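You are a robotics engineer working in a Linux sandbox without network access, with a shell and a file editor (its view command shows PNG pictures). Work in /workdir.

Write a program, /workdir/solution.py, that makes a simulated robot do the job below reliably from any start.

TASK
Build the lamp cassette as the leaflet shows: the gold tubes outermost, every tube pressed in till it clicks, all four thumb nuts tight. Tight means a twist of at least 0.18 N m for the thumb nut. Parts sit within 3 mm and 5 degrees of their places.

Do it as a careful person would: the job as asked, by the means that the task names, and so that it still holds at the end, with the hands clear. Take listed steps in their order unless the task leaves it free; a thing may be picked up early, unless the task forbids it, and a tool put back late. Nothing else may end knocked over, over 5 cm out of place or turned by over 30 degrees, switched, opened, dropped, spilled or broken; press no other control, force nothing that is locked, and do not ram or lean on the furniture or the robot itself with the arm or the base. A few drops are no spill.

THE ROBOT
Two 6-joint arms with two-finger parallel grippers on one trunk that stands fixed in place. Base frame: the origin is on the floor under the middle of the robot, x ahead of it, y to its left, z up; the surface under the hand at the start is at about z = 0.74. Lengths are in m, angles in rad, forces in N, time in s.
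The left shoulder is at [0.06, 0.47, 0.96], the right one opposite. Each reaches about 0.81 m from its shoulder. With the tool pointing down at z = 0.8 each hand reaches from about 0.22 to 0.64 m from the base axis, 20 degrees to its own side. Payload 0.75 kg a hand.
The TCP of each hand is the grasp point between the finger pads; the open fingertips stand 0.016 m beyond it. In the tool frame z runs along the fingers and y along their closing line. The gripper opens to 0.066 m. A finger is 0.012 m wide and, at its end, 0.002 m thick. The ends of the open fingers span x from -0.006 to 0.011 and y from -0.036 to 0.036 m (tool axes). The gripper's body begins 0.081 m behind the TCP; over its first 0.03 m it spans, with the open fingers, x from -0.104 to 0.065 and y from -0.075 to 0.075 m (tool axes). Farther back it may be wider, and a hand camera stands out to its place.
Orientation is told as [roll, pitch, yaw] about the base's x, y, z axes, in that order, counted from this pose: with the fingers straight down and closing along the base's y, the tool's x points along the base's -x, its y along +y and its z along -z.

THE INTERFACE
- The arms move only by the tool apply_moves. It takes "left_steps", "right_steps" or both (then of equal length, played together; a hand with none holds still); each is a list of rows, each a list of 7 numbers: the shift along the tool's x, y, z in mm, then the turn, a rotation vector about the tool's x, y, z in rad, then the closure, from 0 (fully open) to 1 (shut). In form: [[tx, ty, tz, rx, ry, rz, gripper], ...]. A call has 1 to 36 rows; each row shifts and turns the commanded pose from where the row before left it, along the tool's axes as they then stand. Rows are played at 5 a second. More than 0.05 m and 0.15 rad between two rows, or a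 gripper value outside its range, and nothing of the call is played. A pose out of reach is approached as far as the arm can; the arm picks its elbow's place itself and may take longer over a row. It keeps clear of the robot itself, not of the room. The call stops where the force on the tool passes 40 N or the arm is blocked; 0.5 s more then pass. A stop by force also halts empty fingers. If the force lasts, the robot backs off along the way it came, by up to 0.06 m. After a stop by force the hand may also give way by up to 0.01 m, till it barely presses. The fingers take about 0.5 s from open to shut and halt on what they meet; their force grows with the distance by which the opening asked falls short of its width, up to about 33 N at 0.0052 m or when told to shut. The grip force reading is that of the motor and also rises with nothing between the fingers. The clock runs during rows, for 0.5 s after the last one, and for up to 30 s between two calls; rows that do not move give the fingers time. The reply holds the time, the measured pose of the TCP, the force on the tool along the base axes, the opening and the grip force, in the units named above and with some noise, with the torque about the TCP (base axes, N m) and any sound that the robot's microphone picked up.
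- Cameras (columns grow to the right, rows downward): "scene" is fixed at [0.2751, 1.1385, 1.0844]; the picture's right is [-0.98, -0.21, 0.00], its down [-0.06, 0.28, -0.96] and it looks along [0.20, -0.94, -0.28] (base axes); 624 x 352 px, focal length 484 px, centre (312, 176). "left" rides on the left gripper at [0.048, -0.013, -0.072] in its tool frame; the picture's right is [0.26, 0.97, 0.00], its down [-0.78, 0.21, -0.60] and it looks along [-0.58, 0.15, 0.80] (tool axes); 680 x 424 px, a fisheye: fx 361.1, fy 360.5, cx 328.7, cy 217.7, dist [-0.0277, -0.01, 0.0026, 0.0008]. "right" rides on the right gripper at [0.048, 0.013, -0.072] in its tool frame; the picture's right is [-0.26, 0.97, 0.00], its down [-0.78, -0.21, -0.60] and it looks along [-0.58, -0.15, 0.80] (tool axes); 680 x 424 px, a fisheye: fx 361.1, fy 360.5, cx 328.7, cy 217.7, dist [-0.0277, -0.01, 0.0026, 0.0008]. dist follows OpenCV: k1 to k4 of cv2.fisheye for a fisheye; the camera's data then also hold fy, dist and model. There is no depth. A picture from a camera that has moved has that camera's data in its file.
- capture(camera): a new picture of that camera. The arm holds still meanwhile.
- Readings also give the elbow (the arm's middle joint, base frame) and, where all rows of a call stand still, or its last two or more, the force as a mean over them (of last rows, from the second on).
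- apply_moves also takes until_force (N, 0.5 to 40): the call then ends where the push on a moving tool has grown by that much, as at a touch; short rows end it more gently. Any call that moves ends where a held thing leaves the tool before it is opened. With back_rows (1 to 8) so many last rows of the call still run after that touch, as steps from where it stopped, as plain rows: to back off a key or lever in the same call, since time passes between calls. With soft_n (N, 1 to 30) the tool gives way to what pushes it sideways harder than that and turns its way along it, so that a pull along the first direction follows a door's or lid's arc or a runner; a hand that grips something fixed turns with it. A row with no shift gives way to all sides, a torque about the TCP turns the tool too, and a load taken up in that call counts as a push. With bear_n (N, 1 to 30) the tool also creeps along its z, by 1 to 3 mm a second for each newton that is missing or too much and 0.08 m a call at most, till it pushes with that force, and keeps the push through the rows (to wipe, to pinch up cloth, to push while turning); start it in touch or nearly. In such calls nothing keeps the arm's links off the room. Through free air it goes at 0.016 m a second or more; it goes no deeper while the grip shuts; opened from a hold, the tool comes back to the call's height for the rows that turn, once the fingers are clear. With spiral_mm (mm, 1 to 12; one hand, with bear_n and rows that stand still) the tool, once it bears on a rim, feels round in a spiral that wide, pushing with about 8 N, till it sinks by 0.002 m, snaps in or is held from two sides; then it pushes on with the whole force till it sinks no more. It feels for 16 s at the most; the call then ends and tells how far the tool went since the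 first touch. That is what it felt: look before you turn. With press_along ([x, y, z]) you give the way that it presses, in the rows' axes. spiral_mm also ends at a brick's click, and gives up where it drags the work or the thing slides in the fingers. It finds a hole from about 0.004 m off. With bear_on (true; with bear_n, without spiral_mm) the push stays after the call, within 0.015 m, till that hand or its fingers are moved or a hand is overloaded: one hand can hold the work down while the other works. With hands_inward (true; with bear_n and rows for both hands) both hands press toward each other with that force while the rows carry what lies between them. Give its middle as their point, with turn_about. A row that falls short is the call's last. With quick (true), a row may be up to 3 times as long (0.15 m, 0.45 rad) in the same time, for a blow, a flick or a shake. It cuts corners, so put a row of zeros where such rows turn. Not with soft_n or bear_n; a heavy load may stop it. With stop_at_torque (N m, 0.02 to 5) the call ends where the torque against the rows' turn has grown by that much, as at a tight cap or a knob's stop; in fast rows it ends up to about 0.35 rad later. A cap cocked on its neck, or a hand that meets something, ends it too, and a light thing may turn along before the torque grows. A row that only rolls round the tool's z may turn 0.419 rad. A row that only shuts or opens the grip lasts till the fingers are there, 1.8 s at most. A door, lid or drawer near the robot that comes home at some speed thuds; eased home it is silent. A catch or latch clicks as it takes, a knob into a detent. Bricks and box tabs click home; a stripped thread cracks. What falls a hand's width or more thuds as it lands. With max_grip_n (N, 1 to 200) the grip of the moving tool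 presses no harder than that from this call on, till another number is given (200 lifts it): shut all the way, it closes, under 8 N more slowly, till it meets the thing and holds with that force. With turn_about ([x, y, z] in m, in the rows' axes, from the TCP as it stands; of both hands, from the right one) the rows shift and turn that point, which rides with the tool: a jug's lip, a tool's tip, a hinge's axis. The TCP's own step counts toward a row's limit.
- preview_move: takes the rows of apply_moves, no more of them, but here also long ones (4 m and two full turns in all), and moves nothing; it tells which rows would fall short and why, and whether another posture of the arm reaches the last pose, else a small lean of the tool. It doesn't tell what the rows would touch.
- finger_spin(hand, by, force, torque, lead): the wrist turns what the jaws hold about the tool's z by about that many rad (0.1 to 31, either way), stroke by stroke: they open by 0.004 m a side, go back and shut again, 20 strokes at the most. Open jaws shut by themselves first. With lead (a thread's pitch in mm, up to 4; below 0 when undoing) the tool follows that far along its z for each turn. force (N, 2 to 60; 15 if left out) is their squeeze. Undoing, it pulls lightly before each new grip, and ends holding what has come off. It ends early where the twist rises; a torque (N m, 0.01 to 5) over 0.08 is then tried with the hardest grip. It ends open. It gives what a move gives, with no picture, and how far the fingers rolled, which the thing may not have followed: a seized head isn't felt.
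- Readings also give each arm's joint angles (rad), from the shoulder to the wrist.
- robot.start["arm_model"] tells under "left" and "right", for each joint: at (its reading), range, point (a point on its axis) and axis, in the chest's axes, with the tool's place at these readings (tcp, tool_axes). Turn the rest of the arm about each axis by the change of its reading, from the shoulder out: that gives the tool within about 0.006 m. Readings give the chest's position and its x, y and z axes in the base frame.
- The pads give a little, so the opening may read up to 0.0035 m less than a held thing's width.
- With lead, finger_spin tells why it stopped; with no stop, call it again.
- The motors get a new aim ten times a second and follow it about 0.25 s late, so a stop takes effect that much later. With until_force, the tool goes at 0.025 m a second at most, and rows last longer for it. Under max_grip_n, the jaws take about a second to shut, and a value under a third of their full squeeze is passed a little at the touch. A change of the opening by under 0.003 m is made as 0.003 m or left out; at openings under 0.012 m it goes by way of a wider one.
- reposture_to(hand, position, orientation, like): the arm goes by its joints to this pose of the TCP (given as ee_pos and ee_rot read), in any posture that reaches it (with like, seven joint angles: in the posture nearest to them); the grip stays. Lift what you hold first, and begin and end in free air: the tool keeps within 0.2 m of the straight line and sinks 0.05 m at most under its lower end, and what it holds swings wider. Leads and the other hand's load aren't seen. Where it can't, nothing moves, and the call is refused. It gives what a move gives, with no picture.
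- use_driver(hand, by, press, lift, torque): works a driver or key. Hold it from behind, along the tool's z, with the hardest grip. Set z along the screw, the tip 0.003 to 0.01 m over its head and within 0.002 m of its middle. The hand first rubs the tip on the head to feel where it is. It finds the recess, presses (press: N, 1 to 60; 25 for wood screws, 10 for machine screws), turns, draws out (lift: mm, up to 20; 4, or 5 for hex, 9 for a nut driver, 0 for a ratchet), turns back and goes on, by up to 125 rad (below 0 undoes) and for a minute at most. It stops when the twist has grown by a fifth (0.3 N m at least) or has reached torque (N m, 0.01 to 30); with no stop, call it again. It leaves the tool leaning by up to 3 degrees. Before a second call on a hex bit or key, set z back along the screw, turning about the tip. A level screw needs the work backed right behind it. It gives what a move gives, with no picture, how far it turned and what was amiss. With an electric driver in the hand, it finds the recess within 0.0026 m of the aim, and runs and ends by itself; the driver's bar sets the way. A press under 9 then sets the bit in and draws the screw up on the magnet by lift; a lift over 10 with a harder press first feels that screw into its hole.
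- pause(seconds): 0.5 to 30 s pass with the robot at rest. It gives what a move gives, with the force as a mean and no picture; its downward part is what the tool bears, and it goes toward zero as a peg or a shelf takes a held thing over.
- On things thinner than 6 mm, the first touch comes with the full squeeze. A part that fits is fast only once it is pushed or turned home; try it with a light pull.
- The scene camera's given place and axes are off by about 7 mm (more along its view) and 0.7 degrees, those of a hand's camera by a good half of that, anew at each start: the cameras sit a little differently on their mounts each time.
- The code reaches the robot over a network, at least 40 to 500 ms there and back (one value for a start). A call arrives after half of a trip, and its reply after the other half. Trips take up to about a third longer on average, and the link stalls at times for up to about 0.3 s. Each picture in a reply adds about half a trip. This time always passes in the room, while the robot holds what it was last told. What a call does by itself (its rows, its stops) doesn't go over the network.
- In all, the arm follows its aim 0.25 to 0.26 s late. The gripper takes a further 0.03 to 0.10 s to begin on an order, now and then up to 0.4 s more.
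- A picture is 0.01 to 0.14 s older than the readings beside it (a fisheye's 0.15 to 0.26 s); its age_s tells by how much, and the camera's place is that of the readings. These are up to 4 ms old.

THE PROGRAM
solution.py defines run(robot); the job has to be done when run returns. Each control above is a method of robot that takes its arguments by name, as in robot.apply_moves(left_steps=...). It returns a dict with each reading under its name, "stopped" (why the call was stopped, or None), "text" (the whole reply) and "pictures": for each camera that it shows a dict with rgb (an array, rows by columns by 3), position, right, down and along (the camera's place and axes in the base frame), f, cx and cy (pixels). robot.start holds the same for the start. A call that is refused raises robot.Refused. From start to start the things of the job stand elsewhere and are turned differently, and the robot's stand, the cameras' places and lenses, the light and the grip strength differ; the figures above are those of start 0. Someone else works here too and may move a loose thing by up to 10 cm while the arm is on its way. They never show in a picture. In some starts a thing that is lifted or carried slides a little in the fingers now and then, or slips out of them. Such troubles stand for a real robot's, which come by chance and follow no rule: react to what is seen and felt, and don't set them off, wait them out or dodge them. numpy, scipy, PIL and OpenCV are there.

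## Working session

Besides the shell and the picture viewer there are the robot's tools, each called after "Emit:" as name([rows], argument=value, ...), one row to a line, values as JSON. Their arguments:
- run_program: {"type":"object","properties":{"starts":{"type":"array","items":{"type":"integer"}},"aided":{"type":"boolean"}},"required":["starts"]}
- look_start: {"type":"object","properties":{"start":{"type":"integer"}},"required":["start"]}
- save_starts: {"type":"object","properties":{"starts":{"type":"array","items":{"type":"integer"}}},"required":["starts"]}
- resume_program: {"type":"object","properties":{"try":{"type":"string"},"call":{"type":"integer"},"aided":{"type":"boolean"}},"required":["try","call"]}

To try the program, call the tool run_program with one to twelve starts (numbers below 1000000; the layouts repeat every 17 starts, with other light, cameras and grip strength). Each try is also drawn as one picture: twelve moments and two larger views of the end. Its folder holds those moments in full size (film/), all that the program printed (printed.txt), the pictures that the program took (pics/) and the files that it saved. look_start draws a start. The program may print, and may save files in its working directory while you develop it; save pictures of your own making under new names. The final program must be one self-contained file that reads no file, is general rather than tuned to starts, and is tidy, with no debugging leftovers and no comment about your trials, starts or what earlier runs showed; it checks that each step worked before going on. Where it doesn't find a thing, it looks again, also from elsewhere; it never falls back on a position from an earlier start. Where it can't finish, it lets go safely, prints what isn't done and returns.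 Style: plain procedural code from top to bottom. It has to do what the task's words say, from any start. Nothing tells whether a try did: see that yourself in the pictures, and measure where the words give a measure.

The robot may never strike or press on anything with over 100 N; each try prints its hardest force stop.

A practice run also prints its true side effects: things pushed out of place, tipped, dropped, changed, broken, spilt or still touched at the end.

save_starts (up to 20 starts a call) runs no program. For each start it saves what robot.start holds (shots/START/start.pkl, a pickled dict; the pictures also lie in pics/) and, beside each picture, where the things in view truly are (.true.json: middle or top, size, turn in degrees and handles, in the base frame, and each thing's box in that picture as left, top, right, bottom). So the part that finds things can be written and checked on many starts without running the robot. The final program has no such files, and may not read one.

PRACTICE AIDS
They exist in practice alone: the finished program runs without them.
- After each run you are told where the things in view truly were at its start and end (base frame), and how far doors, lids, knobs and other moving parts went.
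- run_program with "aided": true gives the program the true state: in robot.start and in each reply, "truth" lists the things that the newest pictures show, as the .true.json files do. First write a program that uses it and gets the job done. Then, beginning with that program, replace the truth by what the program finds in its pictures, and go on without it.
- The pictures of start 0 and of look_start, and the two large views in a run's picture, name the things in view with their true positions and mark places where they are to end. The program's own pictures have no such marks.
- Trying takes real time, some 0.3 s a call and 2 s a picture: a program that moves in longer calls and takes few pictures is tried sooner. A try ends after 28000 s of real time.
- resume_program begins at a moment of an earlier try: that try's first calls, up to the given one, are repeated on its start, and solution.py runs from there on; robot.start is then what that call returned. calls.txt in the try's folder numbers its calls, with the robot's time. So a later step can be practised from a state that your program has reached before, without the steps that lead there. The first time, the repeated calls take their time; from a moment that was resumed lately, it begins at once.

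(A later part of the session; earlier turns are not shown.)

Emit:
run_program(starts=[117,120,127,130,131,135,137,139,140,145,146,147], aided=true)

```text
start 117: the program ran to its end; ended at 1780 s after 1246 calls; force stops 0; side effects: none; picture: runs/046_start117/film.png
truly, at the start (base frame, m): cassette housing middle [0.325, 0.153, 0.771], turned 179.0 degrees; wire guard middle [0.407, -0.073, 0.753], turned 84.0 degrees; end cover middle [0.426, 0.629, 0.75], turned -66.0 degrees; end cover middle [0.363, -0.325, 0.75], turned -157.0 degrees; gold quartz tube middle [0.33, 0.402, 0.761], turned -84.0 degrees; ruby quartz tube middle [0.297, 0.398, 0.761], turned -84.0 degrees; ruby quartz tube middle [0.364, 0.406, 0.761], turned -84.0 degrees; ruby quartz tube middle [0.466, 0.417, 0.761], turned -84.0 degrees; ruby quartz tube middle [0.398, 0.409, 0.761], turned -84.0 degrees; gold quartz tube middle [0.432, 0.413, 0.761], turned -84.0 degrees; thumb nut middle [0.21, 0.402, 0.749], turned -114.0 degrees; thumb nut middle [0.23, 0.479, 0.749], turned -161.0 degrees; thumb nut middle [0.51, 0.266, 0.749], turned -135.0 degrees; thumb nut middle [0.203, 0.315, 0.749], turned 39.0 degrees; lamp cradle middle [0.383, 0.408, 0.749], turned -84.0 degrees; cassette leaflet middle [0.662, 0.065, 0.873], turned -95.0 degrees
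truly, at the end (base frame, m): cassette housing middle [0.358, 0.154, 0.771], turned -180.0 degrees; wire guard middle [0.358, 0.153, 0.793], turned 0.0 degrees; end cover middle [0.456, 0.153, 0.795], turned 0.0 degrees; end cover middle [0.261, 0.152, 0.795], turned -180.0 degrees; gold quartz tube middle [0.358, 0.239, 0.768], turned 0.0 degrees; ruby quartz tube middle [0.358, 0.205, 0.768], turned 0.0 degrees; ruby quartz tube middle [0.358, 0.171, 0.768], turned 1.0 degrees; ruby quartz tube middle [0.359, 0.103, 0.768], turned 0.0 degrees; ruby quartz tube middle [0.358, 0.137, 0.768], turned 0.0 degrees; gold quartz tube middle [0.359, 0.069, 0.768], turned 0.0 degrees; thumb nut middle [0.248, 0.233, 0.797], turned -157.0 degrees; thumb nut middle [0.468, 0.234, 0.797], turned 154.0 degrees; thumb nut middle [0.469, 0.074, 0.797], turned -170.0 degrees; thumb nut middle [0.249, 0.073, 0.797], turned -20.0 degrees; lamp cradle middle [0.377, 0.407, 0.749], turned -84.0 degrees
The lamp cassette is built.
calls 1247 pictures 200 real 1993 cpu 71

start 120: the program ran to its end; ended at 1714 s after 1308 calls; force stops 2, the hardest at 44 N; side effects: none; picture: runs/046_start120/film.png
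truly, at the start (base frame, m): cassette housing middle [0.536, 0.099, 0.771], turned -94.0 degrees; wire guard middle [0.512, -0.146, 0.753], turned -91.0 degrees; end cover middle [0.483, 0.607, 0.75], turned -144.0 degrees; end cover middle [0.53, -0.351, 0.75], turned 91.0 degrees; gold quartz tube middle [0.492, 0.355, 0.761], turned -90.0 degrees; ruby quartz tube middle [0.458, 0.355, 0.761], turned -90.0 degrees; ruby quartz tube middle [0.526, 0.355, 0.761], turned -90.0 degrees; ruby quartz tube middle [0.628, 0.355, 0.761], turned -90.0 degrees; ruby quartz tube middle [0.56, 0.355, 0.761], turned -90.0 degrees; gold quartz tube middle [0.594, 0.355, 0.761], turned -90.0 degrees; thumb nut middle [0.404, 0.406, 0.749], turned -73.0 degrees; thumb nut middle [0.343, 0.35, 0.749], turned 100.0 degrees; thumb nut middle [0.398, 0.298, 0.749], turned 5.0 degrees; thumb nut middle [0.362, 0.188, 0.749], turned 47.0 degrees; lamp cradle middle [0.545, 0.355, 0.749], turned -90.0 degrees
truly, at the end (base frame, m): cassette housing middle [0.435, -0.015, 0.771], turned -90.0 degrees; wire guard middle [0.434, -0.015, 0.793], turned -90.0 degrees; end cover middle [0.434, 0.082, 0.795], turned 90.0 degrees; end cover middle [0.435, -0.114, 0.795], turned -90.0 degrees; gold quartz tube middle [0.52, -0.015, 0.768], turned -90.0 degrees; ruby quartz tube middle [0.486, -0.015, 0.768], turned -90.0 degrees; ruby quartz tube middle [0.452, -0.015, 0.768], turned -90.0 degrees; ruby quartz tube middle [0.384, -0.015, 0.768], turned -90.0 degrees; ruby quartz tube middle [0.418, -0.015, 0.768], turned -90.0 degrees; gold quartz tube middle [0.35, -0.015, 0.768], turned -90.0 degrees; thumb nut middle [0.355, 0.095, 0.797], turned -127.0 degrees; thumb nut middle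 [0.515, -0.125, 0.797], turned -52.0 degrees; thumb nut middle [0.515, 0.095, 0.797], turned -97.0 degrees; thumb nut middle [0.355, -0.125, 0.797], turned 23.0 degrees; lamp cradle middle [0.541, 0.356, 0.749], turned -90.0 degrees
The lamp cassette is built.
calls 1309 pictures 204 real 1976 cpu 83

start 127: the program ran to its end; ended at 1698 s after 1427 calls; force stops 9, the hardest at 47 N; side effects: none; picture: runs/046_start127/film.png
truly, at the start (base frame, m): cassette housing middle [0.446, 0.093, 0.771], turned -84.0 degrees; wire guard middle [0.458, -0.143, 0.753], turned -89.0 degrees; end cover middle [0.42, 0.505, 0.75], turned -90.0 degrees; end cover middle [0.443, -0.368, 0.75], turned 29.0 degrees; gold quartz tube middle [0.413, 0.362, 0.761], turned -89.0 degrees; ruby quartz tube middle [0.379, 0.361, 0.761], turned -89.0 degrees; ruby quartz tube middle [0.447, 0.363, 0.761], turned -89.0 degrees; ruby quartz tube middle [0.549, 0.365, 0.761], turned -89.0 degrees; ruby quartz tube middle [0.481, 0.363, 0.761], turned -89.0 degrees; gold quartz tube middle [0.515, 0.364, 0.761], turned -89.0 degrees; thumb nut middle [0.406, 0.609, 0.749], turned 158.0 degrees; thumb nut middle [0.254, 0.24, 0.749], turned -93.0 degrees; thumb nut middle [0.27, 0.181, 0.749], turned -16.0 degrees; thumb nut middle [0.251, 0.013, 0.749], turned -111.0 degrees; lamp cradle middle [0.466, 0.363, 0.749], turned -89.0 degrees; cassette leaflet middle [0.735, 0.064, 0.873], turned -89.0 degrees
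truly, at the end (base frame, m): cassette housing middle [0.393, 0.006, 0.771], turned -82.0 degrees; wire guard middle [0.393, 0.006, 0.793], turned -82.0 degrees; end cover middle [0.379, 0.101, 0.795], turned 98.0 degrees; end cover middle [0.407, -0.092, 0.795], turned -82.0 degrees; gold quartz tube middle [0.478, 0.018, 0.768], turned 98.0 degrees; ruby quartz tube middle [0.444, 0.013, 0.768], turned -82.0 degrees; ruby quartz tube middle [0.343, -0.001, 0.768], turned -82.0 degrees; ruby quartz tube middle [0.41, 0.008, 0.768], turned -82.0 degrees; ruby quartz tube middle [0.377, 0.003, 0.768], turned -82.0 degrees; gold quartz tube middle [0.309, -0.006, 0.768], turned -82.0 degrees; thumb nut middle [0.457, 0.126, 0.797], turned 65.0 degrees; thumb nut middle [0.299, 0.104, 0.797], turned -103.0 degrees; thumb nut middle [0.488, -0.092, 0.797], turned 129.0 degrees; thumb nut middle [0.33, -0.114, 0.797], turned -133.0 degrees; lamp cradle middle [0.463, 0.363, 0.749], turned -89.0 degrees
The lamp cassette is built.
calls 1428 pictures 239 real 2021 cpu 84

start 130: the program ran to its end; ended at 1793 s after 1199 calls; force stops 0; side effects: none; picture: runs/046_start130/film.png
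truly, at the start (base frame, m): cassette housing middle [0.484, 0.038, 0.771], turned -19.0 degrees; wire guard middle [0.419, -0.233, 0.753], turned 90.0 degrees; end cover middle [0.47, 0.522, 0.75], turned 97.0 degrees; end cover middle [0.494, -0.457, 0.75], turned -72.0 degrees; gold quartz tube middle [0.443, 0.305, 0.761], turned -90.0 degrees; ruby quartz tube middle [0.409, 0.305, 0.761], turned -90.0 degrees; ruby quartz tube middle [0.477, 0.305, 0.761], turned -90.0 degrees; ruby quartz tube middle [0.579, 0.305, 0.761], turned -90.0 degrees; ruby quartz tube middle [0.511, 0.305, 0.761], turned -90.0 degrees; gold quartz tube middle [0.545, 0.305, 0.761], turned -90.0 degrees; thumb nut middle [0.287, 0.39, 0.749], turned 95.0 degrees; thumb nut middle [0.289, 0.466, 0.749], turned -170.0 degrees; thumb nut middle [0.377, 0.443, 0.749], turned -43.0 degrees; thumb nut middle [0.308, 0.261, 0.749], turned -140.0 degrees; lamp cradle middle [0.495, 0.305, 0.749], turned -90.0 degrees
truly, at the end (base frame, m): cassette housing middle [0.371, 0.043, 0.771], turned -18.0 degrees; wire guard middle [0.37, 0.043, 0.793], turned -18.0 degrees; end cover middle [0.463, 0.012, 0.795], turned -18.0 degrees; end cover middle [0.279, 0.072, 0.795], turned 162.0 degrees; gold quartz tube middle [0.345, -0.038, 0.768], turned -18.0 degrees; ruby quartz tube middle [0.366, 0.027, 0.768], turned -18.0 degrees; ruby quartz tube middle [0.355, -0.006, 0.768], turned -18.0 degrees; ruby quartz tube middle [0.387, 0.091, 0.768], turned -18.0 degrees; ruby quartz tube middle [0.377, 0.059, 0.768], turned -18.0 degrees; gold quartz tube middle [0.398, 0.124, 0.768], turned -18.0 degrees; thumb nut middle [0.292, 0.153, 0.797], turned 49.0 degrees; thumb nut middle [0.242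, 0.001, 0.797], turned 99.0 degrees; thumb nut middle [0.501, 0.084, 0.797], turned 55.0 degrees; thumb nut middle [0.451, -0.068, 0.797], turned -89.0 degrees; lamp cradle middle [0.491, 0.305, 0.749], turned -90.0 degrees
The lamp cassette is built.
calls 1200 pictures 188 real 1949 cpu 66

start 131: the program ran to its end; ended at 1467 s after 1232 calls; force stops 6, the hardest at 46 N; side effects: none; picture: runs/046_start131/film.png
truly, at the start (base frame, m): cassette housing middle [0.521, 0.173, 0.771], turned -79.0 degrees; wire guard middle [0.533, -0.064, 0.753], turned -90.0 degrees; end cover middle [0.55, 0.614, 0.75], turned -93.0 degrees; end cover middle [0.509, -0.292, 0.75], turned -28.0 degrees; gold quartz tube middle [0.502, 0.451, 0.761], turned -85.0 degrees; ruby quartz tube middle [0.468, 0.448, 0.761], turned -85.0 degrees; ruby quartz tube middle [0.536, 0.454, 0.761], turned -85.0 degrees; ruby quartz tube middle [0.638, 0.462, 0.761], turned -85.0 degrees; ruby quartz tube middle [0.57, 0.456, 0.761], turned -85.0 degrees; gold quartz tube middle [0.604, 0.459, 0.761], turned -85.0 degrees; thumb nut middle [0.5, 0.719, 0.749], turned 145.0 degrees; thumb nut middle [0.341, 0.581, 0.749], turned -75.0 degrees; thumb nut middle [0.407, 0.507, 0.749], turned 119.0 degrees; thumb nut middle [0.348, 0.524, 0.749], turned -179.0 degrees; lamp cradle middle [0.555, 0.455, 0.749], turned -85.0 degrees
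truly, at the end (base frame, m): cassette housing middle [0.442, 0.167, 0.771], turned -83.0 degrees; wire guard middle [0.442, 0.166, 0.793], turned -83.0 degrees; end cover middle [0.429, 0.263, 0.795], turned 97.0 degrees; end cover middle [0.454, 0.069, 0.795], turned -83.0 degrees; gold quartz tube middle [0.358, 0.156, 0.768], turned 97.0 degrees; ruby quartz tube middle [0.392, 0.161, 0.768], turned -83.0 degrees; ruby quartz tube middle [0.425, 0.165, 0.768], turned -83.0 degrees; ruby quartz tube middle [0.493, 0.173, 0.768], turned -83.0 degrees; ruby quartz tube middle [0.459, 0.169, 0.768], turned -83.0 degrees; gold quartz tube middle [0.527, 0.177, 0.768], turned -83.0 degrees; thumb nut middle [0.508, 0.286, 0.803], turned 93.0 degrees; thumb nut middle [0.377, 0.048, 0.803], turned 51.0 degrees; thumb nut middle [0.349, 0.266, 0.803], turned 50.0 degrees; thumb nut middle [0.535, 0.068, 0.803], turned -110.0 degrees; lamp cradle middle [0.55, 0.455, 0.749], turned -85.0 degrees
The lamp cassette isn't finished: a thumb nut won't tighten
calls 1233 pictures 222 real 1790 cpu 86

start 135: the program ran to its end; ended at 1822 s after 1310 calls; force stops 0; side effects: none; picture: runs/046_start135/film.png
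truly, at the start (base frame, m): cassette housing middle [0.399, 0.074, 0.771], turned -1.0 degrees; wire guard middle [0.446, -0.159, 0.753], turned -83.0 degrees; end cover middle [0.454, 0.577, 0.75], turned 7.0 degrees; end cover middle [0.43, -0.389, 0.75], turned -128.0 degrees; gold quartz tube middle [0.379, 0.324, 0.761], turned -96.0 degrees; ruby quartz tube middle [0.345, 0.327, 0.761], turned -96.0 degrees; ruby quartz tube middle [0.413, 0.321, 0.761], turned -96.0 degrees; ruby quartz tube middle [0.514, 0.311, 0.761], turned -96.0 degrees; ruby quartz tube middle [0.447, 0.318, 0.761], turned -96.0 degrees; gold quartz tube middle [0.481, 0.314, 0.761], turned -96.0 degrees; thumb nut middle [0.266, 0.442, 0.749], turned -104.0 degrees; thumb nut middle [0.376, 0.578, 0.749], turned -103.0 degrees; thumb nut middle [0.267, 0.494, 0.749], turned 154.0 degrees; thumb nut middle [0.247, 0.254, 0.749], turned 47.0 degrees; lamp cradle middle [0.431, 0.319, 0.749], turned -96.0 degrees; cassette leaflet middle [0.697, 0.222, 0.873], turned -87.0 degrees
truly, at the end (base frame, m): cassette housing middle [0.377, -0.03, 0.771], turned 1.0 degrees; wire guard middle [0.376, -0.029, 0.793], turned 1.0 degrees; end cover middle [0.279, -0.032, 0.795], turned -179.0 degrees; end cover middle [0.473, -0.03, 0.795], turned 1.0 degrees; gold quartz tube middle [0.375, 0.055, 0.768], turned 1.0 degrees; ruby quartz tube middle [0.376, 0.021, 0.768], turned 1.0 degrees; ruby quartz tube middle [0.376, -0.013, 0.768], turned 1.0 degrees; ruby quartz tube middle [0.377, -0.047, 0.768], turned 1.0 degrees; ruby quartz tube middle [0.377, -0.081, 0.768], turned 1.0 degrees; gold quartz tube middle [0.378, -0.115, 0.768], turned 1.0 degrees; thumb nut middle [0.268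, -0.112, 0.797], turned -137.0 degrees; thumb nut middle [0.488, -0.109, 0.797], turned 85.0 degrees; thumb nut middle [0.265, 0.048, 0.797], turned 98.0 degrees; thumb nut middle [0.485, 0.051, 0.797], turned 103.0 degrees; lamp cradle middle [0.425, 0.32, 0.749], turned -96.0 degrees
The lamp cassette is built.
calls 1311 pictures 193 real 2139 cpu 155

start 137: the program ran to its end; ended at 1623 s after 1312 calls; force stops 0; side effects: none; picture: runs/046_start137/film.png
truly, at the start (base frame, m): cassette housing middle [0.537, 0.098, 0.771], turned -94.0 degrees; wire guard middle [0.512, -0.146, 0.753], turned -91.0 degrees; end cover middle [0.484, 0.607, 0.75], turned -144.0 degrees; end cover middle [0.53, -0.351, 0.75], turned 91.0 degrees; gold quartz tube middle [0.493, 0.355, 0.761], turned -90.0 degrees; ruby quartz tube middle [0.459, 0.355, 0.761], turned -90.0 degrees; ruby quartz tube middle [0.527, 0.355, 0.761], turned -90.0 degrees; ruby quartz tube middle [0.629, 0.355, 0.761], turned -90.0 degrees; ruby quartz tube middle [0.561, 0.355, 0.761], turned -90.0 degrees; gold quartz tube middle [0.595, 0.355, 0.761], turned -90.0 degrees; thumb nut middle [0.404, 0.406, 0.749], turned -73.0 degrees; thumb nut middle [0.343, 0.35, 0.749], turned 100.0 degrees; thumb nut middle [0.398, 0.298, 0.749], turned 5.0 degrees; thumb nut middle [0.362, 0.188, 0.749], turned 47.0 degrees; lamp cradle middle [0.545, 0.355, 0.749], turned -90.0 degrees
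truly, at the end (base frame, m): cassette housing middle [0.43, -0.01, 0.771], turned -89.0 degrees; wire guard middle [0.429, -0.01, 0.793], turned -89.0 degrees; end cover middle [0.427, 0.086, 0.795], turned 91.0 degrees; end cover middle [0.432, -0.109, 0.795], turned -89.0 degrees; gold quartz tube middle [0.515, -0.008, 0.768], turned -89.0 degrees; ruby quartz tube middle [0.481, -0.009, 0.768], turned -89.0 degrees; ruby quartz tube middle [0.447, -0.01, 0.768], turned -89.0 degrees; ruby quartz tube middle [0.379, -0.012, 0.768], turned -89.0 degrees; ruby quartz tube middle [0.413, -0.011, 0.768], turned -88.0 degrees; gold quartz tube middle [0.345, -0.012, 0.768], turned -89.0 degrees; thumb nut middle [0.347, 0.098, 0.797], turned -116.0 degrees; thumb nut middle [0.512, -0.119, 0.797], turned -32.0 degrees; thumb nut middle [0.507, 0.101, 0.797], turned -96.0 degrees; thumb nut middle [0.352, -0.122, 0.797], turned 24.0 degrees; lamp cradle middle [0.54, 0.356, 0.749], turned -90.0 degrees
The lamp cassette is built.
calls 1313 pictures 197 real 1899 cpu 74

start 139: the program ran to its end; ended at 1887 s after 1321 calls; force stops 2, the hardest at 49 N; side effects: none; picture: runs/046_start139/film.png
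truly, at the start (base frame, m): cassette housing middle [0.46, 0.1, 0.771], turned -90.0 degrees; wire guard middle [0.534, -0.183, 0.753], turned 8.0 degrees; end cover middle [0.529, 0.506, 0.75], turned -93.0 degrees; end cover middle [0.387, -0.359, 0.75], turned 87.0 degrees; gold quartz tube middle [0.413, 0.354, 0.761], turned -90.0 degrees; ruby quartz tube middle [0.379, 0.354, 0.761], turned -90.0 degrees; ruby quartz tube middle [0.447, 0.354, 0.761], turned -90.0 degrees; ruby quartz tube middle [0.549, 0.353, 0.761], turned -90.0 degrees; ruby quartz tube middle [0.481, 0.354, 0.761], turned -90.0 degrees; gold quartz tube middle [0.515, 0.353, 0.761], turned -90.0 degrees; thumb nut middle [0.309, 0.302, 0.749], turned -147.0 degrees; thumb nut middle [0.366, 0.566, 0.749], turned -167.0 degrees; thumb nut middle [0.366, 0.493, 0.749], turned 148.0 degrees; thumb nut middle [0.637, 0.094, 0.749], turned -39.0 degrees; lamp cradle middle [0.465, 0.354, 0.749], turned -90.0 degrees
truly, at the end (base frame, m): cassette housing middle [0.384, -0.003, 0.771], turned -86.0 degrees; wire guard middle [0.383, -0.003, 0.793], turned 94.0 degrees; end cover middle [0.377, 0.093, 0.795], turned 94.0 degrees; end cover middle [0.39, -0.101, 0.795], turned -86.0 degrees; gold quartz tube middle [0.299, -0.009, 0.768], turned -86.0 degrees; ruby quartz tube middle [0.435, 0.0, 0.768], turned -86.0 degrees; ruby quartz tube middle [0.333, -0.007, 0.768], turned -86.0 degrees; ruby quartz tube middle [0.401, -0.002, 0.768], turned -86.0 degrees; ruby quartz tube middle [0.367, -0.005, 0.768], turned -86.0 degrees; gold quartz tube middle [0.469, 0.002, 0.768], turned -86.0 degrees; thumb nut middle [0.311, -0.118, 0.797], turned -80.0 degrees; thumb nut middle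 [0.457, 0.111, 0.797], turned 114.0 degrees; thumb nut middle [0.297, 0.101, 0.797], turned 81.0 degrees; thumb nut middle [0.471, -0.108, 0.797], turned -27.0 degrees; lamp cradle middle [0.464, 0.354, 0.749], turned -90.0 degrees
The lamp cassette is built.
calls 1322 pictures 206 real 2110 cpu 76

start 140: the program ran to its end; ended at 1560 s after 1183 calls; force stops 0; side effects: none; picture: runs/046_start140/film.png
truly, at the start (base frame, m): cassette housing middle [0.503, 0.149, 0.771], turned 80.0 degrees; wire guard middle [0.635, -0.137, 0.753], turned -178.0 degrees; end cover middle [0.504, 0.552, 0.75], turned -92.0 degrees; end cover middle [0.497, -0.248, 0.75], turned -3.0 degrees; gold quartz tube middle [0.493, 0.405, 0.761], turned -90.0 degrees; ruby quartz tube middle [0.459, 0.405, 0.761], turned -90.0 degrees; ruby quartz tube middle [0.527, 0.405, 0.761], turned -90.0 degrees; ruby quartz tube middle [0.629, 0.405, 0.761], turned -90.0 degrees; ruby quartz tube middle [0.561, 0.405, 0.761], turned -90.0 degrees; gold quartz tube middle [0.595, 0.405, 0.761], turned -90.0 degrees; thumb nut middle [0.344, 0.512, 0.749], turned -133.0 degrees; thumb nut middle [0.566, 0.669, 0.749], turned -100.0 degrees; thumb nut middle [0.378, 0.363, 0.749], turned 151.0 degrees; thumb nut middle [0.476, 0.633, 0.749], turned -112.0 degrees; lamp cradle middle [0.545, 0.405, 0.749], turned -90.0 degrees
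truly, at the end (base frame, m): cassette housing middle [0.41, 0.012, 0.771], turned 82.0 degrees; wire guard middle [0.41, 0.013, 0.793], turned -98.0 degrees; end cover middle [0.422, 0.109, 0.795], turned 82.0 degrees; end cover middle [0.397, -0.085, 0.795], turned -98.0 degrees; gold quartz tube middle [0.326, 0.024, 0.768], turned -97.0 degrees; ruby quartz tube middle [0.461, 0.006, 0.768], turned -97.0 degrees; ruby quartz tube middle [0.427, 0.01, 0.768], turned -97.0 degrees; ruby quartz tube middle [0.36, 0.019, 0.768], turned -97.0 degrees; ruby quartz tube middle [0.393, 0.015, 0.768], turned -97.0 degrees; gold quartz tube middle [0.495, 0.001, 0.768], turned -97.0 degrees; thumb nut middle [0.475, -0.107, 0.797], turned 43.0 degrees; thumb nut middle [0.345, 0.132, 0.797], turned -163.0 degrees; thumb nut middle [0.317, -0.086, 0.797], turned -142.0 degrees; thumb nut middle [0.504, 0.111, 0.797], turned 167.0 degrees; lamp cradle middle [0.541, 0.405, 0.749], turned -90.0 degrees
The lamp cassette is built.
calls 1184 pictures 190 real 1817 cpu 81

start 145: the program ran to its end; ended at 1788 s after 1231 calls; force stops 1, the hardest at 40 N; side effects: none; picture: runs/046_start145/film.png
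truly, at the start (base frame, m): cassette housing middle [0.512, 0.107, 0.771], turned 1.0 degrees; wire guard middle [0.465, -0.167, 0.753], turned -116.0 degrees; end cover middle [0.576, 0.582, 0.75], turned 105.0 degrees; end cover middle [0.539, -0.397, 0.75], turned -51.0 degrees; gold quartz tube middle [0.455, 0.354, 0.761], turned -89.0 degrees; ruby quartz tube middle [0.421, 0.353, 0.761], turned -89.0 degrees; ruby quartz tube middle [0.489, 0.355, 0.761], turned -89.0 degrees; ruby quartz tube middle [0.591, 0.357, 0.761], turned -89.0 degrees; ruby quartz tube middle [0.523, 0.355, 0.761], turned -89.0 degrees; gold quartz tube middle [0.557, 0.356, 0.761], turned -89.0 degrees; thumb nut middle [0.379, 0.487, 0.749], turned 92.0 degrees; thumb nut middle [0.326, 0.373, 0.749], turned -147.0 degrees; thumb nut middle [0.332, 0.28, 0.749], turned 50.0 degrees; thumb nut middle [0.321, 0.161, 0.749], turned 135.0 degrees; lamp cradle middle [0.508, 0.355, 0.749], turned -89.0 degrees
truly, at the end (base frame, m): cassette housing middle [0.385, -0.043, 0.771], turned 3.0 degrees; wire guard middle [0.384, -0.043, 0.793], turned -177.0 degrees; end cover middle [0.482, -0.037, 0.795], turned 3.0 degrees; end cover middle [0.287, -0.049, 0.795], turned -177.0 degrees; gold quartz tube middle [0.389, -0.128, 0.768], turned 3.0 degrees; ruby quartz tube middle [0.382, 0.008, 0.768], turned 3.0 degrees; ruby quartz tube middle [0.387, -0.094, 0.768], turned 3.0 degrees; ruby quartz tube middle [0.384, -0.026, 0.768], turned 3.0 degrees; ruby quartz tube middle [0.385, -0.06, 0.768], turned 3.0 degrees; gold quartz tube middle [0.38, 0.042, 0.768], turned 3.0 degrees; thumb nut middle [0.49, 0.042, 0.797], turned -16.0 degrees; thumb nut middle [0.271, 0.031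, 0.797], turned 168.0 degrees; thumb nut middle [0.498, -0.118, 0.797], turned 117.0 degrees; thumb nut middle [0.279, -0.129, 0.797], turned 32.0 degrees; lamp cradle middle [0.499, 0.356, 0.749], turned -89.0 degrees
The lamp cassette is built.
calls 1232 pictures 198 real 1975 cpu 75

start 146: the program ran to its end; ended at 1794 s after 1259 calls; force stops 4, the hardest at 47 N; side effects: none; picture: runs/046_start146/film.png
truly, at the start (base frame, m): cassette housing middle [0.481, 0.097, 0.771], turned -89.0 degrees; wire guard middle [0.578, -0.185, 0.753], turned -112.0 degrees; end cover middle [0.574, 0.578, 0.75], turned 78.0 degrees; end cover middle [0.613, -0.375, 0.75], turned 85.0 degrees; gold quartz tube middle [0.504, 0.372, 0.761], turned -103.0 degrees; ruby quartz tube middle [0.471, 0.38, 0.761], turned -103.0 degrees; ruby quartz tube middle [0.537, 0.365, 0.761], turned -103.0 degrees; ruby quartz tube middle [0.637, 0.343, 0.761], turned -103.0 degrees; ruby quartz tube middle [0.571, 0.357, 0.761], turned -103.0 degrees; gold quartz tube middle [0.604, 0.35, 0.761], turned -103.0 degrees; thumb nut middle [0.34, 0.509, 0.749], turned 138.0 degrees; thumb nut middle [0.379, 0.422, 0.749], turned 4.0 degrees; thumb nut middle [0.34, 0.318, 0.749], turned 99.0 degrees; thumb nut middle [0.384, 0.307, 0.749], turned 8.0 degrees; lamp cradle middle [0.556, 0.361, 0.749], turned -103.0 degrees
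truly, at the end (base frame, m): cassette housing middle [0.449, -0.057, 0.771], turned -85.0 degrees; wire guard middle [0.448, -0.057, 0.793], turned -85.0 degrees; end cover middle [0.44, 0.039, 0.795], turned 95.0 degrees; end cover middle [0.458, -0.155, 0.795], turned -85.0 degrees; gold quartz tube middle [0.364, -0.065, 0.768], turned -85.0 degrees; ruby quartz tube middle [0.398, -0.062, 0.768], turned -85.0 degrees; ruby quartz tube middle [0.432, -0.059, 0.768], turned -85.0 degrees; ruby quartz tube middle [0.5, -0.053, 0.768], turned -85.0 degrees; ruby quartz tube middle [0.466, -0.056, 0.768], turned -84.0 degrees; gold quartz tube middle [0.534, -0.049, 0.768], turned 95.0 degrees; thumb nut middle [0.539, -0.159, 0.797], turned 147.0 degrees; thumb nut middle [0.359, 0.045, 0.797], turned -50.0 degrees; thumb nut middle [0.379, -0.174, 0.797], turned 147.0 degrees; thumb nut middle [0.519, 0.06, 0.797], turned 76.0 degrees; lamp cradle middle [0.554, 0.361, 0.749], turned -103.0 degrees
The lamp cassette is built.
calls 1260 pictures 197 real 1969 cpu 66

start 147: the program ran to its end; ended at 1651 s after 1222 calls; force stops 3, the hardest at 49 N; side effects: none; picture: runs/046_start147/film.png
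truly, at the start (base frame, m): cassette housing middle [0.484, 0.038, 0.771], turned -19.0 degrees; wire guard middle [0.419, -0.233, 0.753], turned 90.0 degrees; end cover middle [0.47, 0.522, 0.75], turned 97.0 degrees; end cover middle [0.494, -0.457, 0.75], turned -72.0 degrees; gold quartz tube middle [0.443, 0.305, 0.761], turned -90.0 degrees; ruby quartz tube middle [0.409, 0.305, 0.761], turned -90.0 degrees; ruby quartz tube middle [0.477, 0.305, 0.761], turned -90.0 degrees; ruby quartz tube middle [0.579, 0.305, 0.761], turned -90.0 degrees; ruby quartz tube middle [0.511, 0.305, 0.761], turned -90.0 degrees; gold quartz tube middle [0.545, 0.305, 0.761], turned -90.0 degrees; thumb nut middle [0.287, 0.39, 0.749], turned 95.0 degrees; thumb nut middle [0.289, 0.466, 0.749], turned -170.0 degrees; thumb nut middle [0.377, 0.443, 0.749], turned -43.0 degrees; thumb nut middle [0.308, 0.261, 0.749], turned -140.0 degrees; lamp cradle middle [0.495, 0.305, 0.749], turned -90.0 degrees
truly, at the end (base frame, m): cassette housing middle [0.373, 0.054, 0.771], turned -18.0 degrees; wire guard middle [0.372, 0.053, 0.793], turned 162.0 degrees; end cover middle [0.464, 0.023, 0.795], turned -18.0 degrees; end cover middle [0.28, 0.083, 0.795], turned 162.0 degrees; gold quartz tube middle [0.346, -0.027, 0.768], turned -18.0 degrees; ruby quartz tube middle [0.367, 0.037, 0.768], turned -18.0 degrees; ruby quartz tube middle [0.357, 0.005, 0.768], turned -18.0 degrees; ruby quartz tube middle [0.389, 0.102, 0.768], turned -18.0 degrees; ruby quartz tube middle [0.378, 0.07, 0.768], turned -18.0 degrees; gold quartz tube middle [0.399, 0.134, 0.768], turned -18.0 degrees; thumb nut middle [0.293, 0.164, 0.797], turned 44.0 degrees; thumb nut middle [0.243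, 0.012, 0.797], turned 115.0 degrees; thumb nut middle [0.502, 0.095, 0.797], turned 152.0 degrees; thumb nut middle [0.452, -0.057, 0.797], turned 112.0 degrees; lamp cradle middle [0.493, 0.305, 0.749], turned -90.0 degrees
The lamp cassette is built.
calls 1223 pictures 192 real 1937 cpu 128
```

```bash
cd /workdir; cat dev/wrap.py dev/trace.py | head -120; tail -60 runs/046_start131/trace.txt | cut -c1-260
```

```text
import pickle as _pk,traceback as _tb,time as _tm,os as _os
np.set_printoptions(precision=2,suppress=True,linewidth=200)
LOG=[];FITS=[]
import builtins as _bi
def print(*a):
    with open('trace.txt','a') as f: _bi.print(*a,file=f)
    if str(a[0]).startswith(('The lamp','Traceback','calls')): _bi.print(*a)
def _extra(r): return [l for l in r['text'].split('\n') if l and not l.startswith(('time','stops so far','left_','right_','chest','left joints allow','right joints allow'))]
class _Proxy:
    def __init__(s,robot): s.r=robot;s.start=robot.start;s.Refused=robot.Refused;LOG.append(('start',robot.start,None))
    def __getattr__(s,n):
        def f(**k):
            try: r=getattr(s.r,n)(**k)
            except s.Refused as e:
                LOG.append(('refused',{'refused':str(e)},(n,k)));print('   [%d %s] REFUSED'%(len(LOG)-1,n),str(e)[:300]);raise
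            LOG.append(('',r,(n,k)))
            if n not in('capture','preview_move') and (_extra(r) or r['stopped']): print('   [%d t=%.0f %s]'%(len(LOG)-1,r['time'],n),(' | '.join(_extra(r)) or r['stopped'])[:260])
            return r
        return f
def say(*a): print('[%d t=%.0f]'%(len(LOG)-1,SESSION['reply']['time']),*a)
def six(p): return np.r_[p[:3,3]/MM,turn_of(p)/DEG]
def cal(a):
    x=FILTER['x'];return 'off %s sag %s stand %s seat %s %s lens %s'%(x[a['offset']]/DEG,x[a['sag']]/DEG,x[a['stand']]/MM,x[a['seat'][:3]]/MM,x[a['seat'][3:]]/DEG,x[a['lens']]*[1,1,1,1,100])
def tag(t): return t['name']+(str([id(o) for o in THINGS].index(id(t))) if 'slot' in t else '')
def true_of(th):
    key={'tube':'tube','studs':'housing'}.get(th['name'],th['name']);p=pose_of(th)[:3,3]
    for e in LOG[::-1]:
        T=[t for t in e[1].get('truth') or [] if key in t['name']]
        if 'pictures' in e[1] and e[1]['pictures']:
            if not T: return None
            t=min(T,key=lambda t:np.linalg.norm(np.array(t['centre'])-p));return t['centre'],t['yaw'],t['tilt']
def snapshot():
    return dict(x=FILTER['x'].copy(),T=[(t['name'],pose_of(t) if is_known(t) else None) for t in THINGS],width={h:a['width'] for h,a in ARMS.items()})
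SNAP={}
_fit=fit
def fit(view,things,*a,**k):
    b=inverse(pose_of(view['arm']))@pose_of(things[0]);q=_fit(view,things,*a,**k);c=inverse(pose_of(view['arm']))@pose_of(things[0])
    FITS.append('%s %s %s'%(tag(things[0]),q and '%.2f'%q,np.round((c-b)[:3,3]/MM,1)));return q
def flush():
    if FITS:
        i=max(k for k,e in enumerate(LOG) if e[1].get('pictures'));print('   <%d>'%i,' | '.join(FITS));FITS.clear();SNAP[i]=snapshot()
_note=note
def note(reply):
    flush();return _note(reply)
def checkpoint(name):
    _pk.dump((ARMS,THINGS,FILTER,{k:v for k,v in SESSION.items() if k not in('robot','reply')}),open('ck_%s.pkl'%name,'wb'));say('checkpoint',name)
def restore(robot,run,name):
    a,t,f,w=_pk.load(open('/workdir/runs/%s/ck_%s.pkl'%(run,name),'rb'))
    ARMS.update(a);THINGS[:]=t;FILTER.update(f);SESSION.update(w);SESSION.update(robot=robot,reply=robot.start,heard='')
if _os.path.exists('/workdir/dev/trace.py'): exec(open('/workdir/dev/trace.py').read())
_run=run
def run(robot):
    t0=_tm.time()
    try: _run(_Proxy(robot))
    except Exception: print(_tb.format_exc())
    flush();_pk.dump(LOG,open('log.pkl','wb'));_pk.dump((SNAP,ARMS,THINGS),open('snap.pkl','wb'))
    print('calls %d pictures %d real %.0f cpu %.0f'%(len(LOG),sum(bool(e[1].get('pictures')) for e in LOG),_tm.time()-t0,_tm.process_time()))
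import json as _json
STEP=[0];RESUME=None
if _os.path.exists('/workdir/dev/resume.json'): RESUME=_json.load(open('/workdir/dev/resume.json'))
def _top(f):
    def g(*a,**k):
        STEP[0]+=1
        if RESUME and STEP[0]<RESUME[1]: return
        flush();checkpoint(str(STEP[0]));say('=====',f.__name__,[x if isinstance(x,str) else tag(x) for x in a if not isinstance(x,np.ndarray)]);return f(*a,**k)
    return g
survey,bring_housing_near,sort_tubes,install,tighten_nut=map(_top,(survey,bring_housing_near,sort_tubes,install,tighten_nut))
_set_up=set_up
def set_up(robot):
    if RESUME: restore(robot,RESUME[0],str(RESUME[1]))
    else: _set_up(robot)
def _after(name,msg):
    f=globals()[name]
    def g(*a,**k):
        r=f(*a,**k);flush()
        try: m=msg(r,*a,**k)
        except Exception as e: m='trace error %r'%e
        if m: say(name,m)
        return r
    globals()[name]=g
CUR={}
def _err(arm):
    th=arm['load']
    if th is None or 'seat' not in CUR: return ''
    e=inverse(CUR['seat'])@seen_from(CUR['holder'],th)
    if th['period']: e=e@frame(axes=rot_z(-round(heading(e)/th['period'])*th['period']))
    else: e=e@frame(axes=rot_z(-heading(e)))
    return 'err %s'%six(e)
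_place=place
def place(arm,holder,seat,sp):
    CUR.update(holder=holder,seat=seat);th=arm['load'];r=_place(arm,holder,seat,sp);flush()
    say('place',tag(th),r,is_known(th) and is_known(holder) and (six(inverse(seat)@seen_from(holder,th))[:5],true_of(th)));CUR.clear();return r
_after('plan_part',lambda r,*a:'cost %.1f'%r[0]+(' %s %s lean %.0f width %.0f shift %s'%(r[4]['name'],tag(r[5]),-np.degrees(np.arcsin(r[1][2,0])),r[2]/MM,r[3]) if len(r)>1 and r[1] is not None else ''))
_after('plan_twist',lambda r,*a:'cost %.1f %s %s'%(r[0],r[1],r[2]['name']))
_after('take',lambda r,arm,th,g,w:'%s %s width %.1f in hand %s'%(tag(th),r,arm['width']/MM,six(seen_from(arm,th)@g) if r else ''))
_after('inspect_seat',lambda r,arm,h,**k:'%s %s'%(r,_err(arm) if r else ''))
_after('shove',lambda r,arm,sh,**k:'%s -> %s true %s'%(sh,is_known(the('housing')) and (pose_of(the('housing'))[:2,3]/MM,heading(pose_of(the('housing')))/DEG),is_known(the('housing')) and true_of(the('housing'))))
_after('sort_tubes',lambda r:str([t['name'] for t in named('ruby','gold')]))
_after('twists_on',lambda r,arm,n:'%.3f q %.2f'%(r,arm['q'][5]))
_after('tighten',lambda r,arm,n:'%s %s'%(r,is_known(n) and (seen_from(n['parent'],n)[:3,3]/MM,true_of(n))))
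_after('is_tipped',lambda r,th:r and 'TIPPED')
_after('survey',lambda r:str(['%s %.2f'%(tag(t),t['trust']) for t in named(*QUALITY)]))
_after('forget',lambda r,th:tag(th))
_after('settle',lambda r,arm,tool,*a:'%s miss %.2f'%(r,miss(arm,tool)/MM) if miss(arm,tool)>1.6*MM or not r else '')
_sink=sink;_swing=swing;ZS=[]
def swing(arm,aim):
    r=_swing(arm,aim);ZS.append(pose_of(arm)[:3,3]/MM);return r
def sink(arm,depth,*a,**k):
    e0=_err(arm);ZS.clear();p=pose_of(arm)[:3,3]/MM;_sink(arm,depth,*a,**k)
    say('sink from',e0,'dz',np.round([z[2]-p[2] for z in ZS],1),'dxy',np.round([np.linalg.norm((z-p)[:2]) for z in ZS[:3]],1),'to',_err(arm))
_play=play
def play(arm,aims,rest=0,pace=1.0,**o):
    r=_play(arm,aims,rest,pace,**o)
    if pace==0.12: say('stroke',arm['name'],r,SESSION['reply'][arm['name']+'_ft_force'],'tips z %.1f lean %.0f'%((carry(pose_of(arm),TIPS)[2]-TABLE)/MM,np.degrees(np.arccos(-pose_of(arm)[2,2]))))
    return r
[1085 t=1263] checkpoint 16
[1085 t=1263] ===== install ['nut', 'studs4']
[1085 t=1263] plan_part cost 13.6 left nut8 lean 15 width 25 shift [-0.1 -0.  -0. ]
   <1089> finger 0.71 [ 0. -0.  0.] | nut8 0.98 [ 1.  -0.5  0.1]
   <1093> finger 0.84 [-0.  0. -0.] | nut8 0.97 [-0.1  0.   0.9]
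   <1101> nut8 0.97 [-1.1 -0.3  0.4] | nut8 0.98 [-1.1 -0.3  0.5]
[1101 t=1284] take nut8 True width 24.0 in hand [-1.15 -0.1   0.82  0.43  0.89 -0.09]
   <1106> housing0 0.87 [-0.6 -2.1  0.4]
[1109 t=1304] stroke right True [-2.9, -29.8, 5.1] tips z 20.8 lean 28
   <1114> housing0 0.88 [8.  1.6 3.4]
[1117 t=1316] stroke right True [-10.7, -32.2, 5.0] tips z 19.1 lean 26
   <1122> housing0 0.89 [0.9 0.8 0.1]
[1125 t=1328] stroke right True [9.1, -14.4, 3.5] tips z 18.6 lean 25
   <1130> housing0 0.88 [ 0.1 -0.1 -0.2]
[1133 t=1339] stroke right True [-5.0, -27.8, 4.6] tips z 22.2 lean 26
   <1138> housing0 0.87 [0.6 0.1 0.5]
[1141 t=1350] stroke right True [0.9, -21.0, 4.8] tips z 21.9 lean 26
   <1146> housing0 0.88 [ 0.4 -0.   0.6]
[1149 t=1361] stroke right True [10.7, -11.7, 4.4] tips z 20.3 lean 25
   <1153> housing0 0.90 [-2.3  0.3 -1.7] | cradle1 0.64 [ 0.  -1.8 -0.1] | cradle1 0.22 [ -1.   -4.6 -30.9] | cradle1 0.16 [-0.9  8.8 25.2] | cradle1 0.17 [-2.8  3.8 30.5] | cradle1 0.64 [ 0.9 -1.9 -0.6] | cradle1 0.66 [ -2.  -12.7  -8.3] | cradle1 0.64 [3.3 8
[1153 t=1370] shove [-0.09 -0.   -0.  ] -> (array([436.29, 168.08]), np.float64(-82.33536371817372)) true ([0.442, 0.167, 0.771], -83.0, 0)
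   <1158> nut8 0.97 [-0.  -0.   0.1] | nut8 0.97 [-0.  -0.1  0.2] | housing0 0.93 [-1.9 -3.6  2. ] | studs4 0.94 [0.2 0.6 0.1]
[1158 t=1381] inspect_seat True err [-4.73 -1.24 56.92 -0.76  0.56 -0.  ]
   <1162> nut8 0.98 [-0.1 -0.   0.2] | nut8 0.99 [-0.5 -0.   0.7] | housing0 0.94 [-0.1  0.  -0.1] | studs4 0.92 [ 0.2 -0.   0.1]
[1162 t=1384] inspect_seat True err [-2.22 -0.87 38.97 -0.7   0.1   0.  ]
   <1166> nut8 0.97 [-0.1 -0.   0.1] | nut8 0.97 [-0.7  0.   1. ] | housing0 0.92 [-0.2 -0.1  0. ] | studs4 0.92 [ 0.1 -0.1  0.1]
[1166 t=1388] inspect_seat True err [-0.92 -0.94 20.28 -0.48  0.14  0.  ]
   <1170> nut8 0.97 [-0.1 -0.   0.1] | nut8 0.98 [-0.6  0.   0.8] | housing0 0.93 [-0.1 -0.   0.1] | studs4 0.92 [ 0.1 -0.   0.1]
[1170 t=1391] inspect_seat True err [-0.44 -0.05 20.87 -0.52  0.31 -0.  ]
[1175 t=1396] sink from err [-0.79 -0.9  15.3  -0.04  0.5  -0.  ] dz [-0.5 -0.6 -1.1] dxy [0.4 0.5 0.7] to err [-0.92 -0.21 14.18 -0.03  0.35 -0.  ]
[1180 t=1400] sink from err [ 1.36  1.21 18.12  0.26 -0.27 -0.  ] dz [-2.1 -2.1 -1.9] dxy [0.6 0.6 0.9] to err [ 1.54  2.19 16.21  0.4  -0.55 -0.  ]
[1186 t=1405] sink from err [-1.12  0.43 17.58 -0.2  -0.17  0.  ] dz [-2.3 -2.7 -3.1 -3.3] dxy [0.2 0.2 0.3] to err [-1.19  0.16 14.26 -0.24 -0.3   0.  ]
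[1191 t=1409] sink from err [ 1.98 -0.85 17.11  0.11 -0.28 -0.  ] dz [-1.1 -1.1 -1.3] dxy [0.7 0.6 0.8] to err [ 1.95 -0.04 15.81  0.23 -0.4  -0.  ]
[1196 t=1414] sink from err [-1.17  1.56 16.74  0.05  0.12 -0.  ] dz [-0.8 -0.8 -0.8] dxy [0.4 0.8 0.9] to err [-0.48  2.23 15.94  0.27 -0.07  0.  ]
[1205 t=1422] sink from err [-1.01 -1.37 16.6  -0.09 -0.05  0.  ] dz [ -2.2  -2.4  -2.6  -7.8  -9.8  -9.9 -10. ] dxy [0.3 0.4 0.6] to err [-1.56 -0.13  6.61 -0.1  -0.14  0.  ]
   <1207> nut8 0.93 [-0.   0.   0.2] | nut8 0.96 [-0.4  0.1  1. ] | housing0 0.92 [-0.2 -0.  -0.2] | studs4 0.99 [ 0.2 -0.1 -0. ]
[1207 t=1423] inspect_seat True err [-1.96 -0.13  6.66 -0.38  0.09  0.  ]
   <1211> housing0 0.88 [-0.3 -0.   0.1] | nut8 0.97 [0.4 0.8 0.9] | nut8 0.99 [1.  0.4 0. ] | nut8 0.97 [0.4 0.8 0.9]
[1211 t=1427] place nut8 True (array([-0.61,  0.21,  5.47,  0.  ,  0.  ]), ([0.535, 0.068, 0.803], -110.0, 0))
[1211 t=1427] checkpoint 17
[1211 t=1427] ===== tighten_nut ['nut10']
[1211 t=1427] plan_twist cost 0.0 None left
   <1215> finger 0.95 [-0.  0.  0.] | housing0 0.66 [-0.2 -3.1  1.6] | housing0 0.66 [-0.5 -3.   2.1] | housing0 0.63 [ 3.5 -9.1 -4.3] | housing0 0.63 [-2.7  5.2  3.7] | housing0 0.31 [  3.2 -11.4  -0.8] | housing0 0.31 [ 3.8 -4.5 -4.6] | housing0 0.66 [ 6.4 -
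[1215 t=1434] tighten False (array([12.32, 80.15,  6.86]), ([0.349, 0.266, 0.803], 50.0, 0))
[1215 t=1434] plan_twist cost 0.0 None left
   <1219> finger 0.98 [-0. -0.  0.] | housing0 0.63 [-0.2  1.1 -0.6] | housing0 0.64 [ 0.1  1.1 -1.3] | housing0 0.64 [  4.9 -16.3   0.8] | housing0 0.64 [-5.7 16.   0.5] | housing0 0.32 [  5.1 -14.6  -0.8] | housing0 0.31 [ 1.6 -2.6 -1.6] | housing0 0.64 [14.
[1219 t=1440] tighten False (array([12.32, 80.15,  6.86]), ([0.349, 0.266, 0.803], 50.0, 0))
[1219 t=1440] plan_twist cost 0.0 None left
   <1223> finger 0.97 [0. 0. 0.] | housing0 0.63 [ 0.5 -0.3 -0.7] | housing0 0.63 [ 0.8 -0.3 -1.6] | housing0 0.64 [  5.1 -17.4   1.7] | housing0 0.64 [-5.7 14.8  1.7] | housing0 0.33 [  5.7 -16.2  -0.1] | housing0 0.29 [ 1.9 -3.8 -1.3] | housing0 0.63 [16.   
[1223 t=1447] tighten False (array([12.32, 80.15,  6.86]), ([0.349, 0.266, 0.803], 50.0, 0))
[1223 t=1447] plan_twist cost 0.0 None left
   <1227> finger 0.97 [0. 0. 0.] | housing0 0.65 [ 0.1  0.  -0.3] | housing0 0.65 [ 0.2  0.  -0.6] | housing0 0.66 [  5.  -17.2   2. ] | housing0 0.65 [-6.1 15.   1.9] | housing0 0.27 [ 0.2 -1.3  0.9] | housing0 0.31 [ 1.3 -3.4 -0.4] | housing0 0.66 [14.5  4.2
[1227 t=1453] tighten False (array([12.32, 80.15,  6.86]), ([0.349, 0.266, 0.803], 50.0, 0))
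[1227 t=1453] plan_twist cost 0.0 None left
   <1231> finger 0.97 [-0.  0.  0.] | housing0 0.64 [-0.   0.1 -0.1] | housing0 0.64 [ 0.1  0.1 -0.4] | housing0 0.64 [  5.6 -15.9  -0.4] | housing0 0.64 [-6.3 15.1  2.3] | housing0 0.33 [  5.4 -15.7   0. ] | housing0 0.30 [ 1.5 -3.4 -0.8] | housing0 0.64 [15.
[1231 t=1459] tighten False (array([12.32, 80.15,  6.86]), ([0.349, 0.266, 0.803], 50.0, 0))
The lamp cassette isn't finished: a thumb nut won't tighten
Not in place: []
Thumb nuts not tight: 4
calls 1233 pictures 222 real 1790 cpu 86
```

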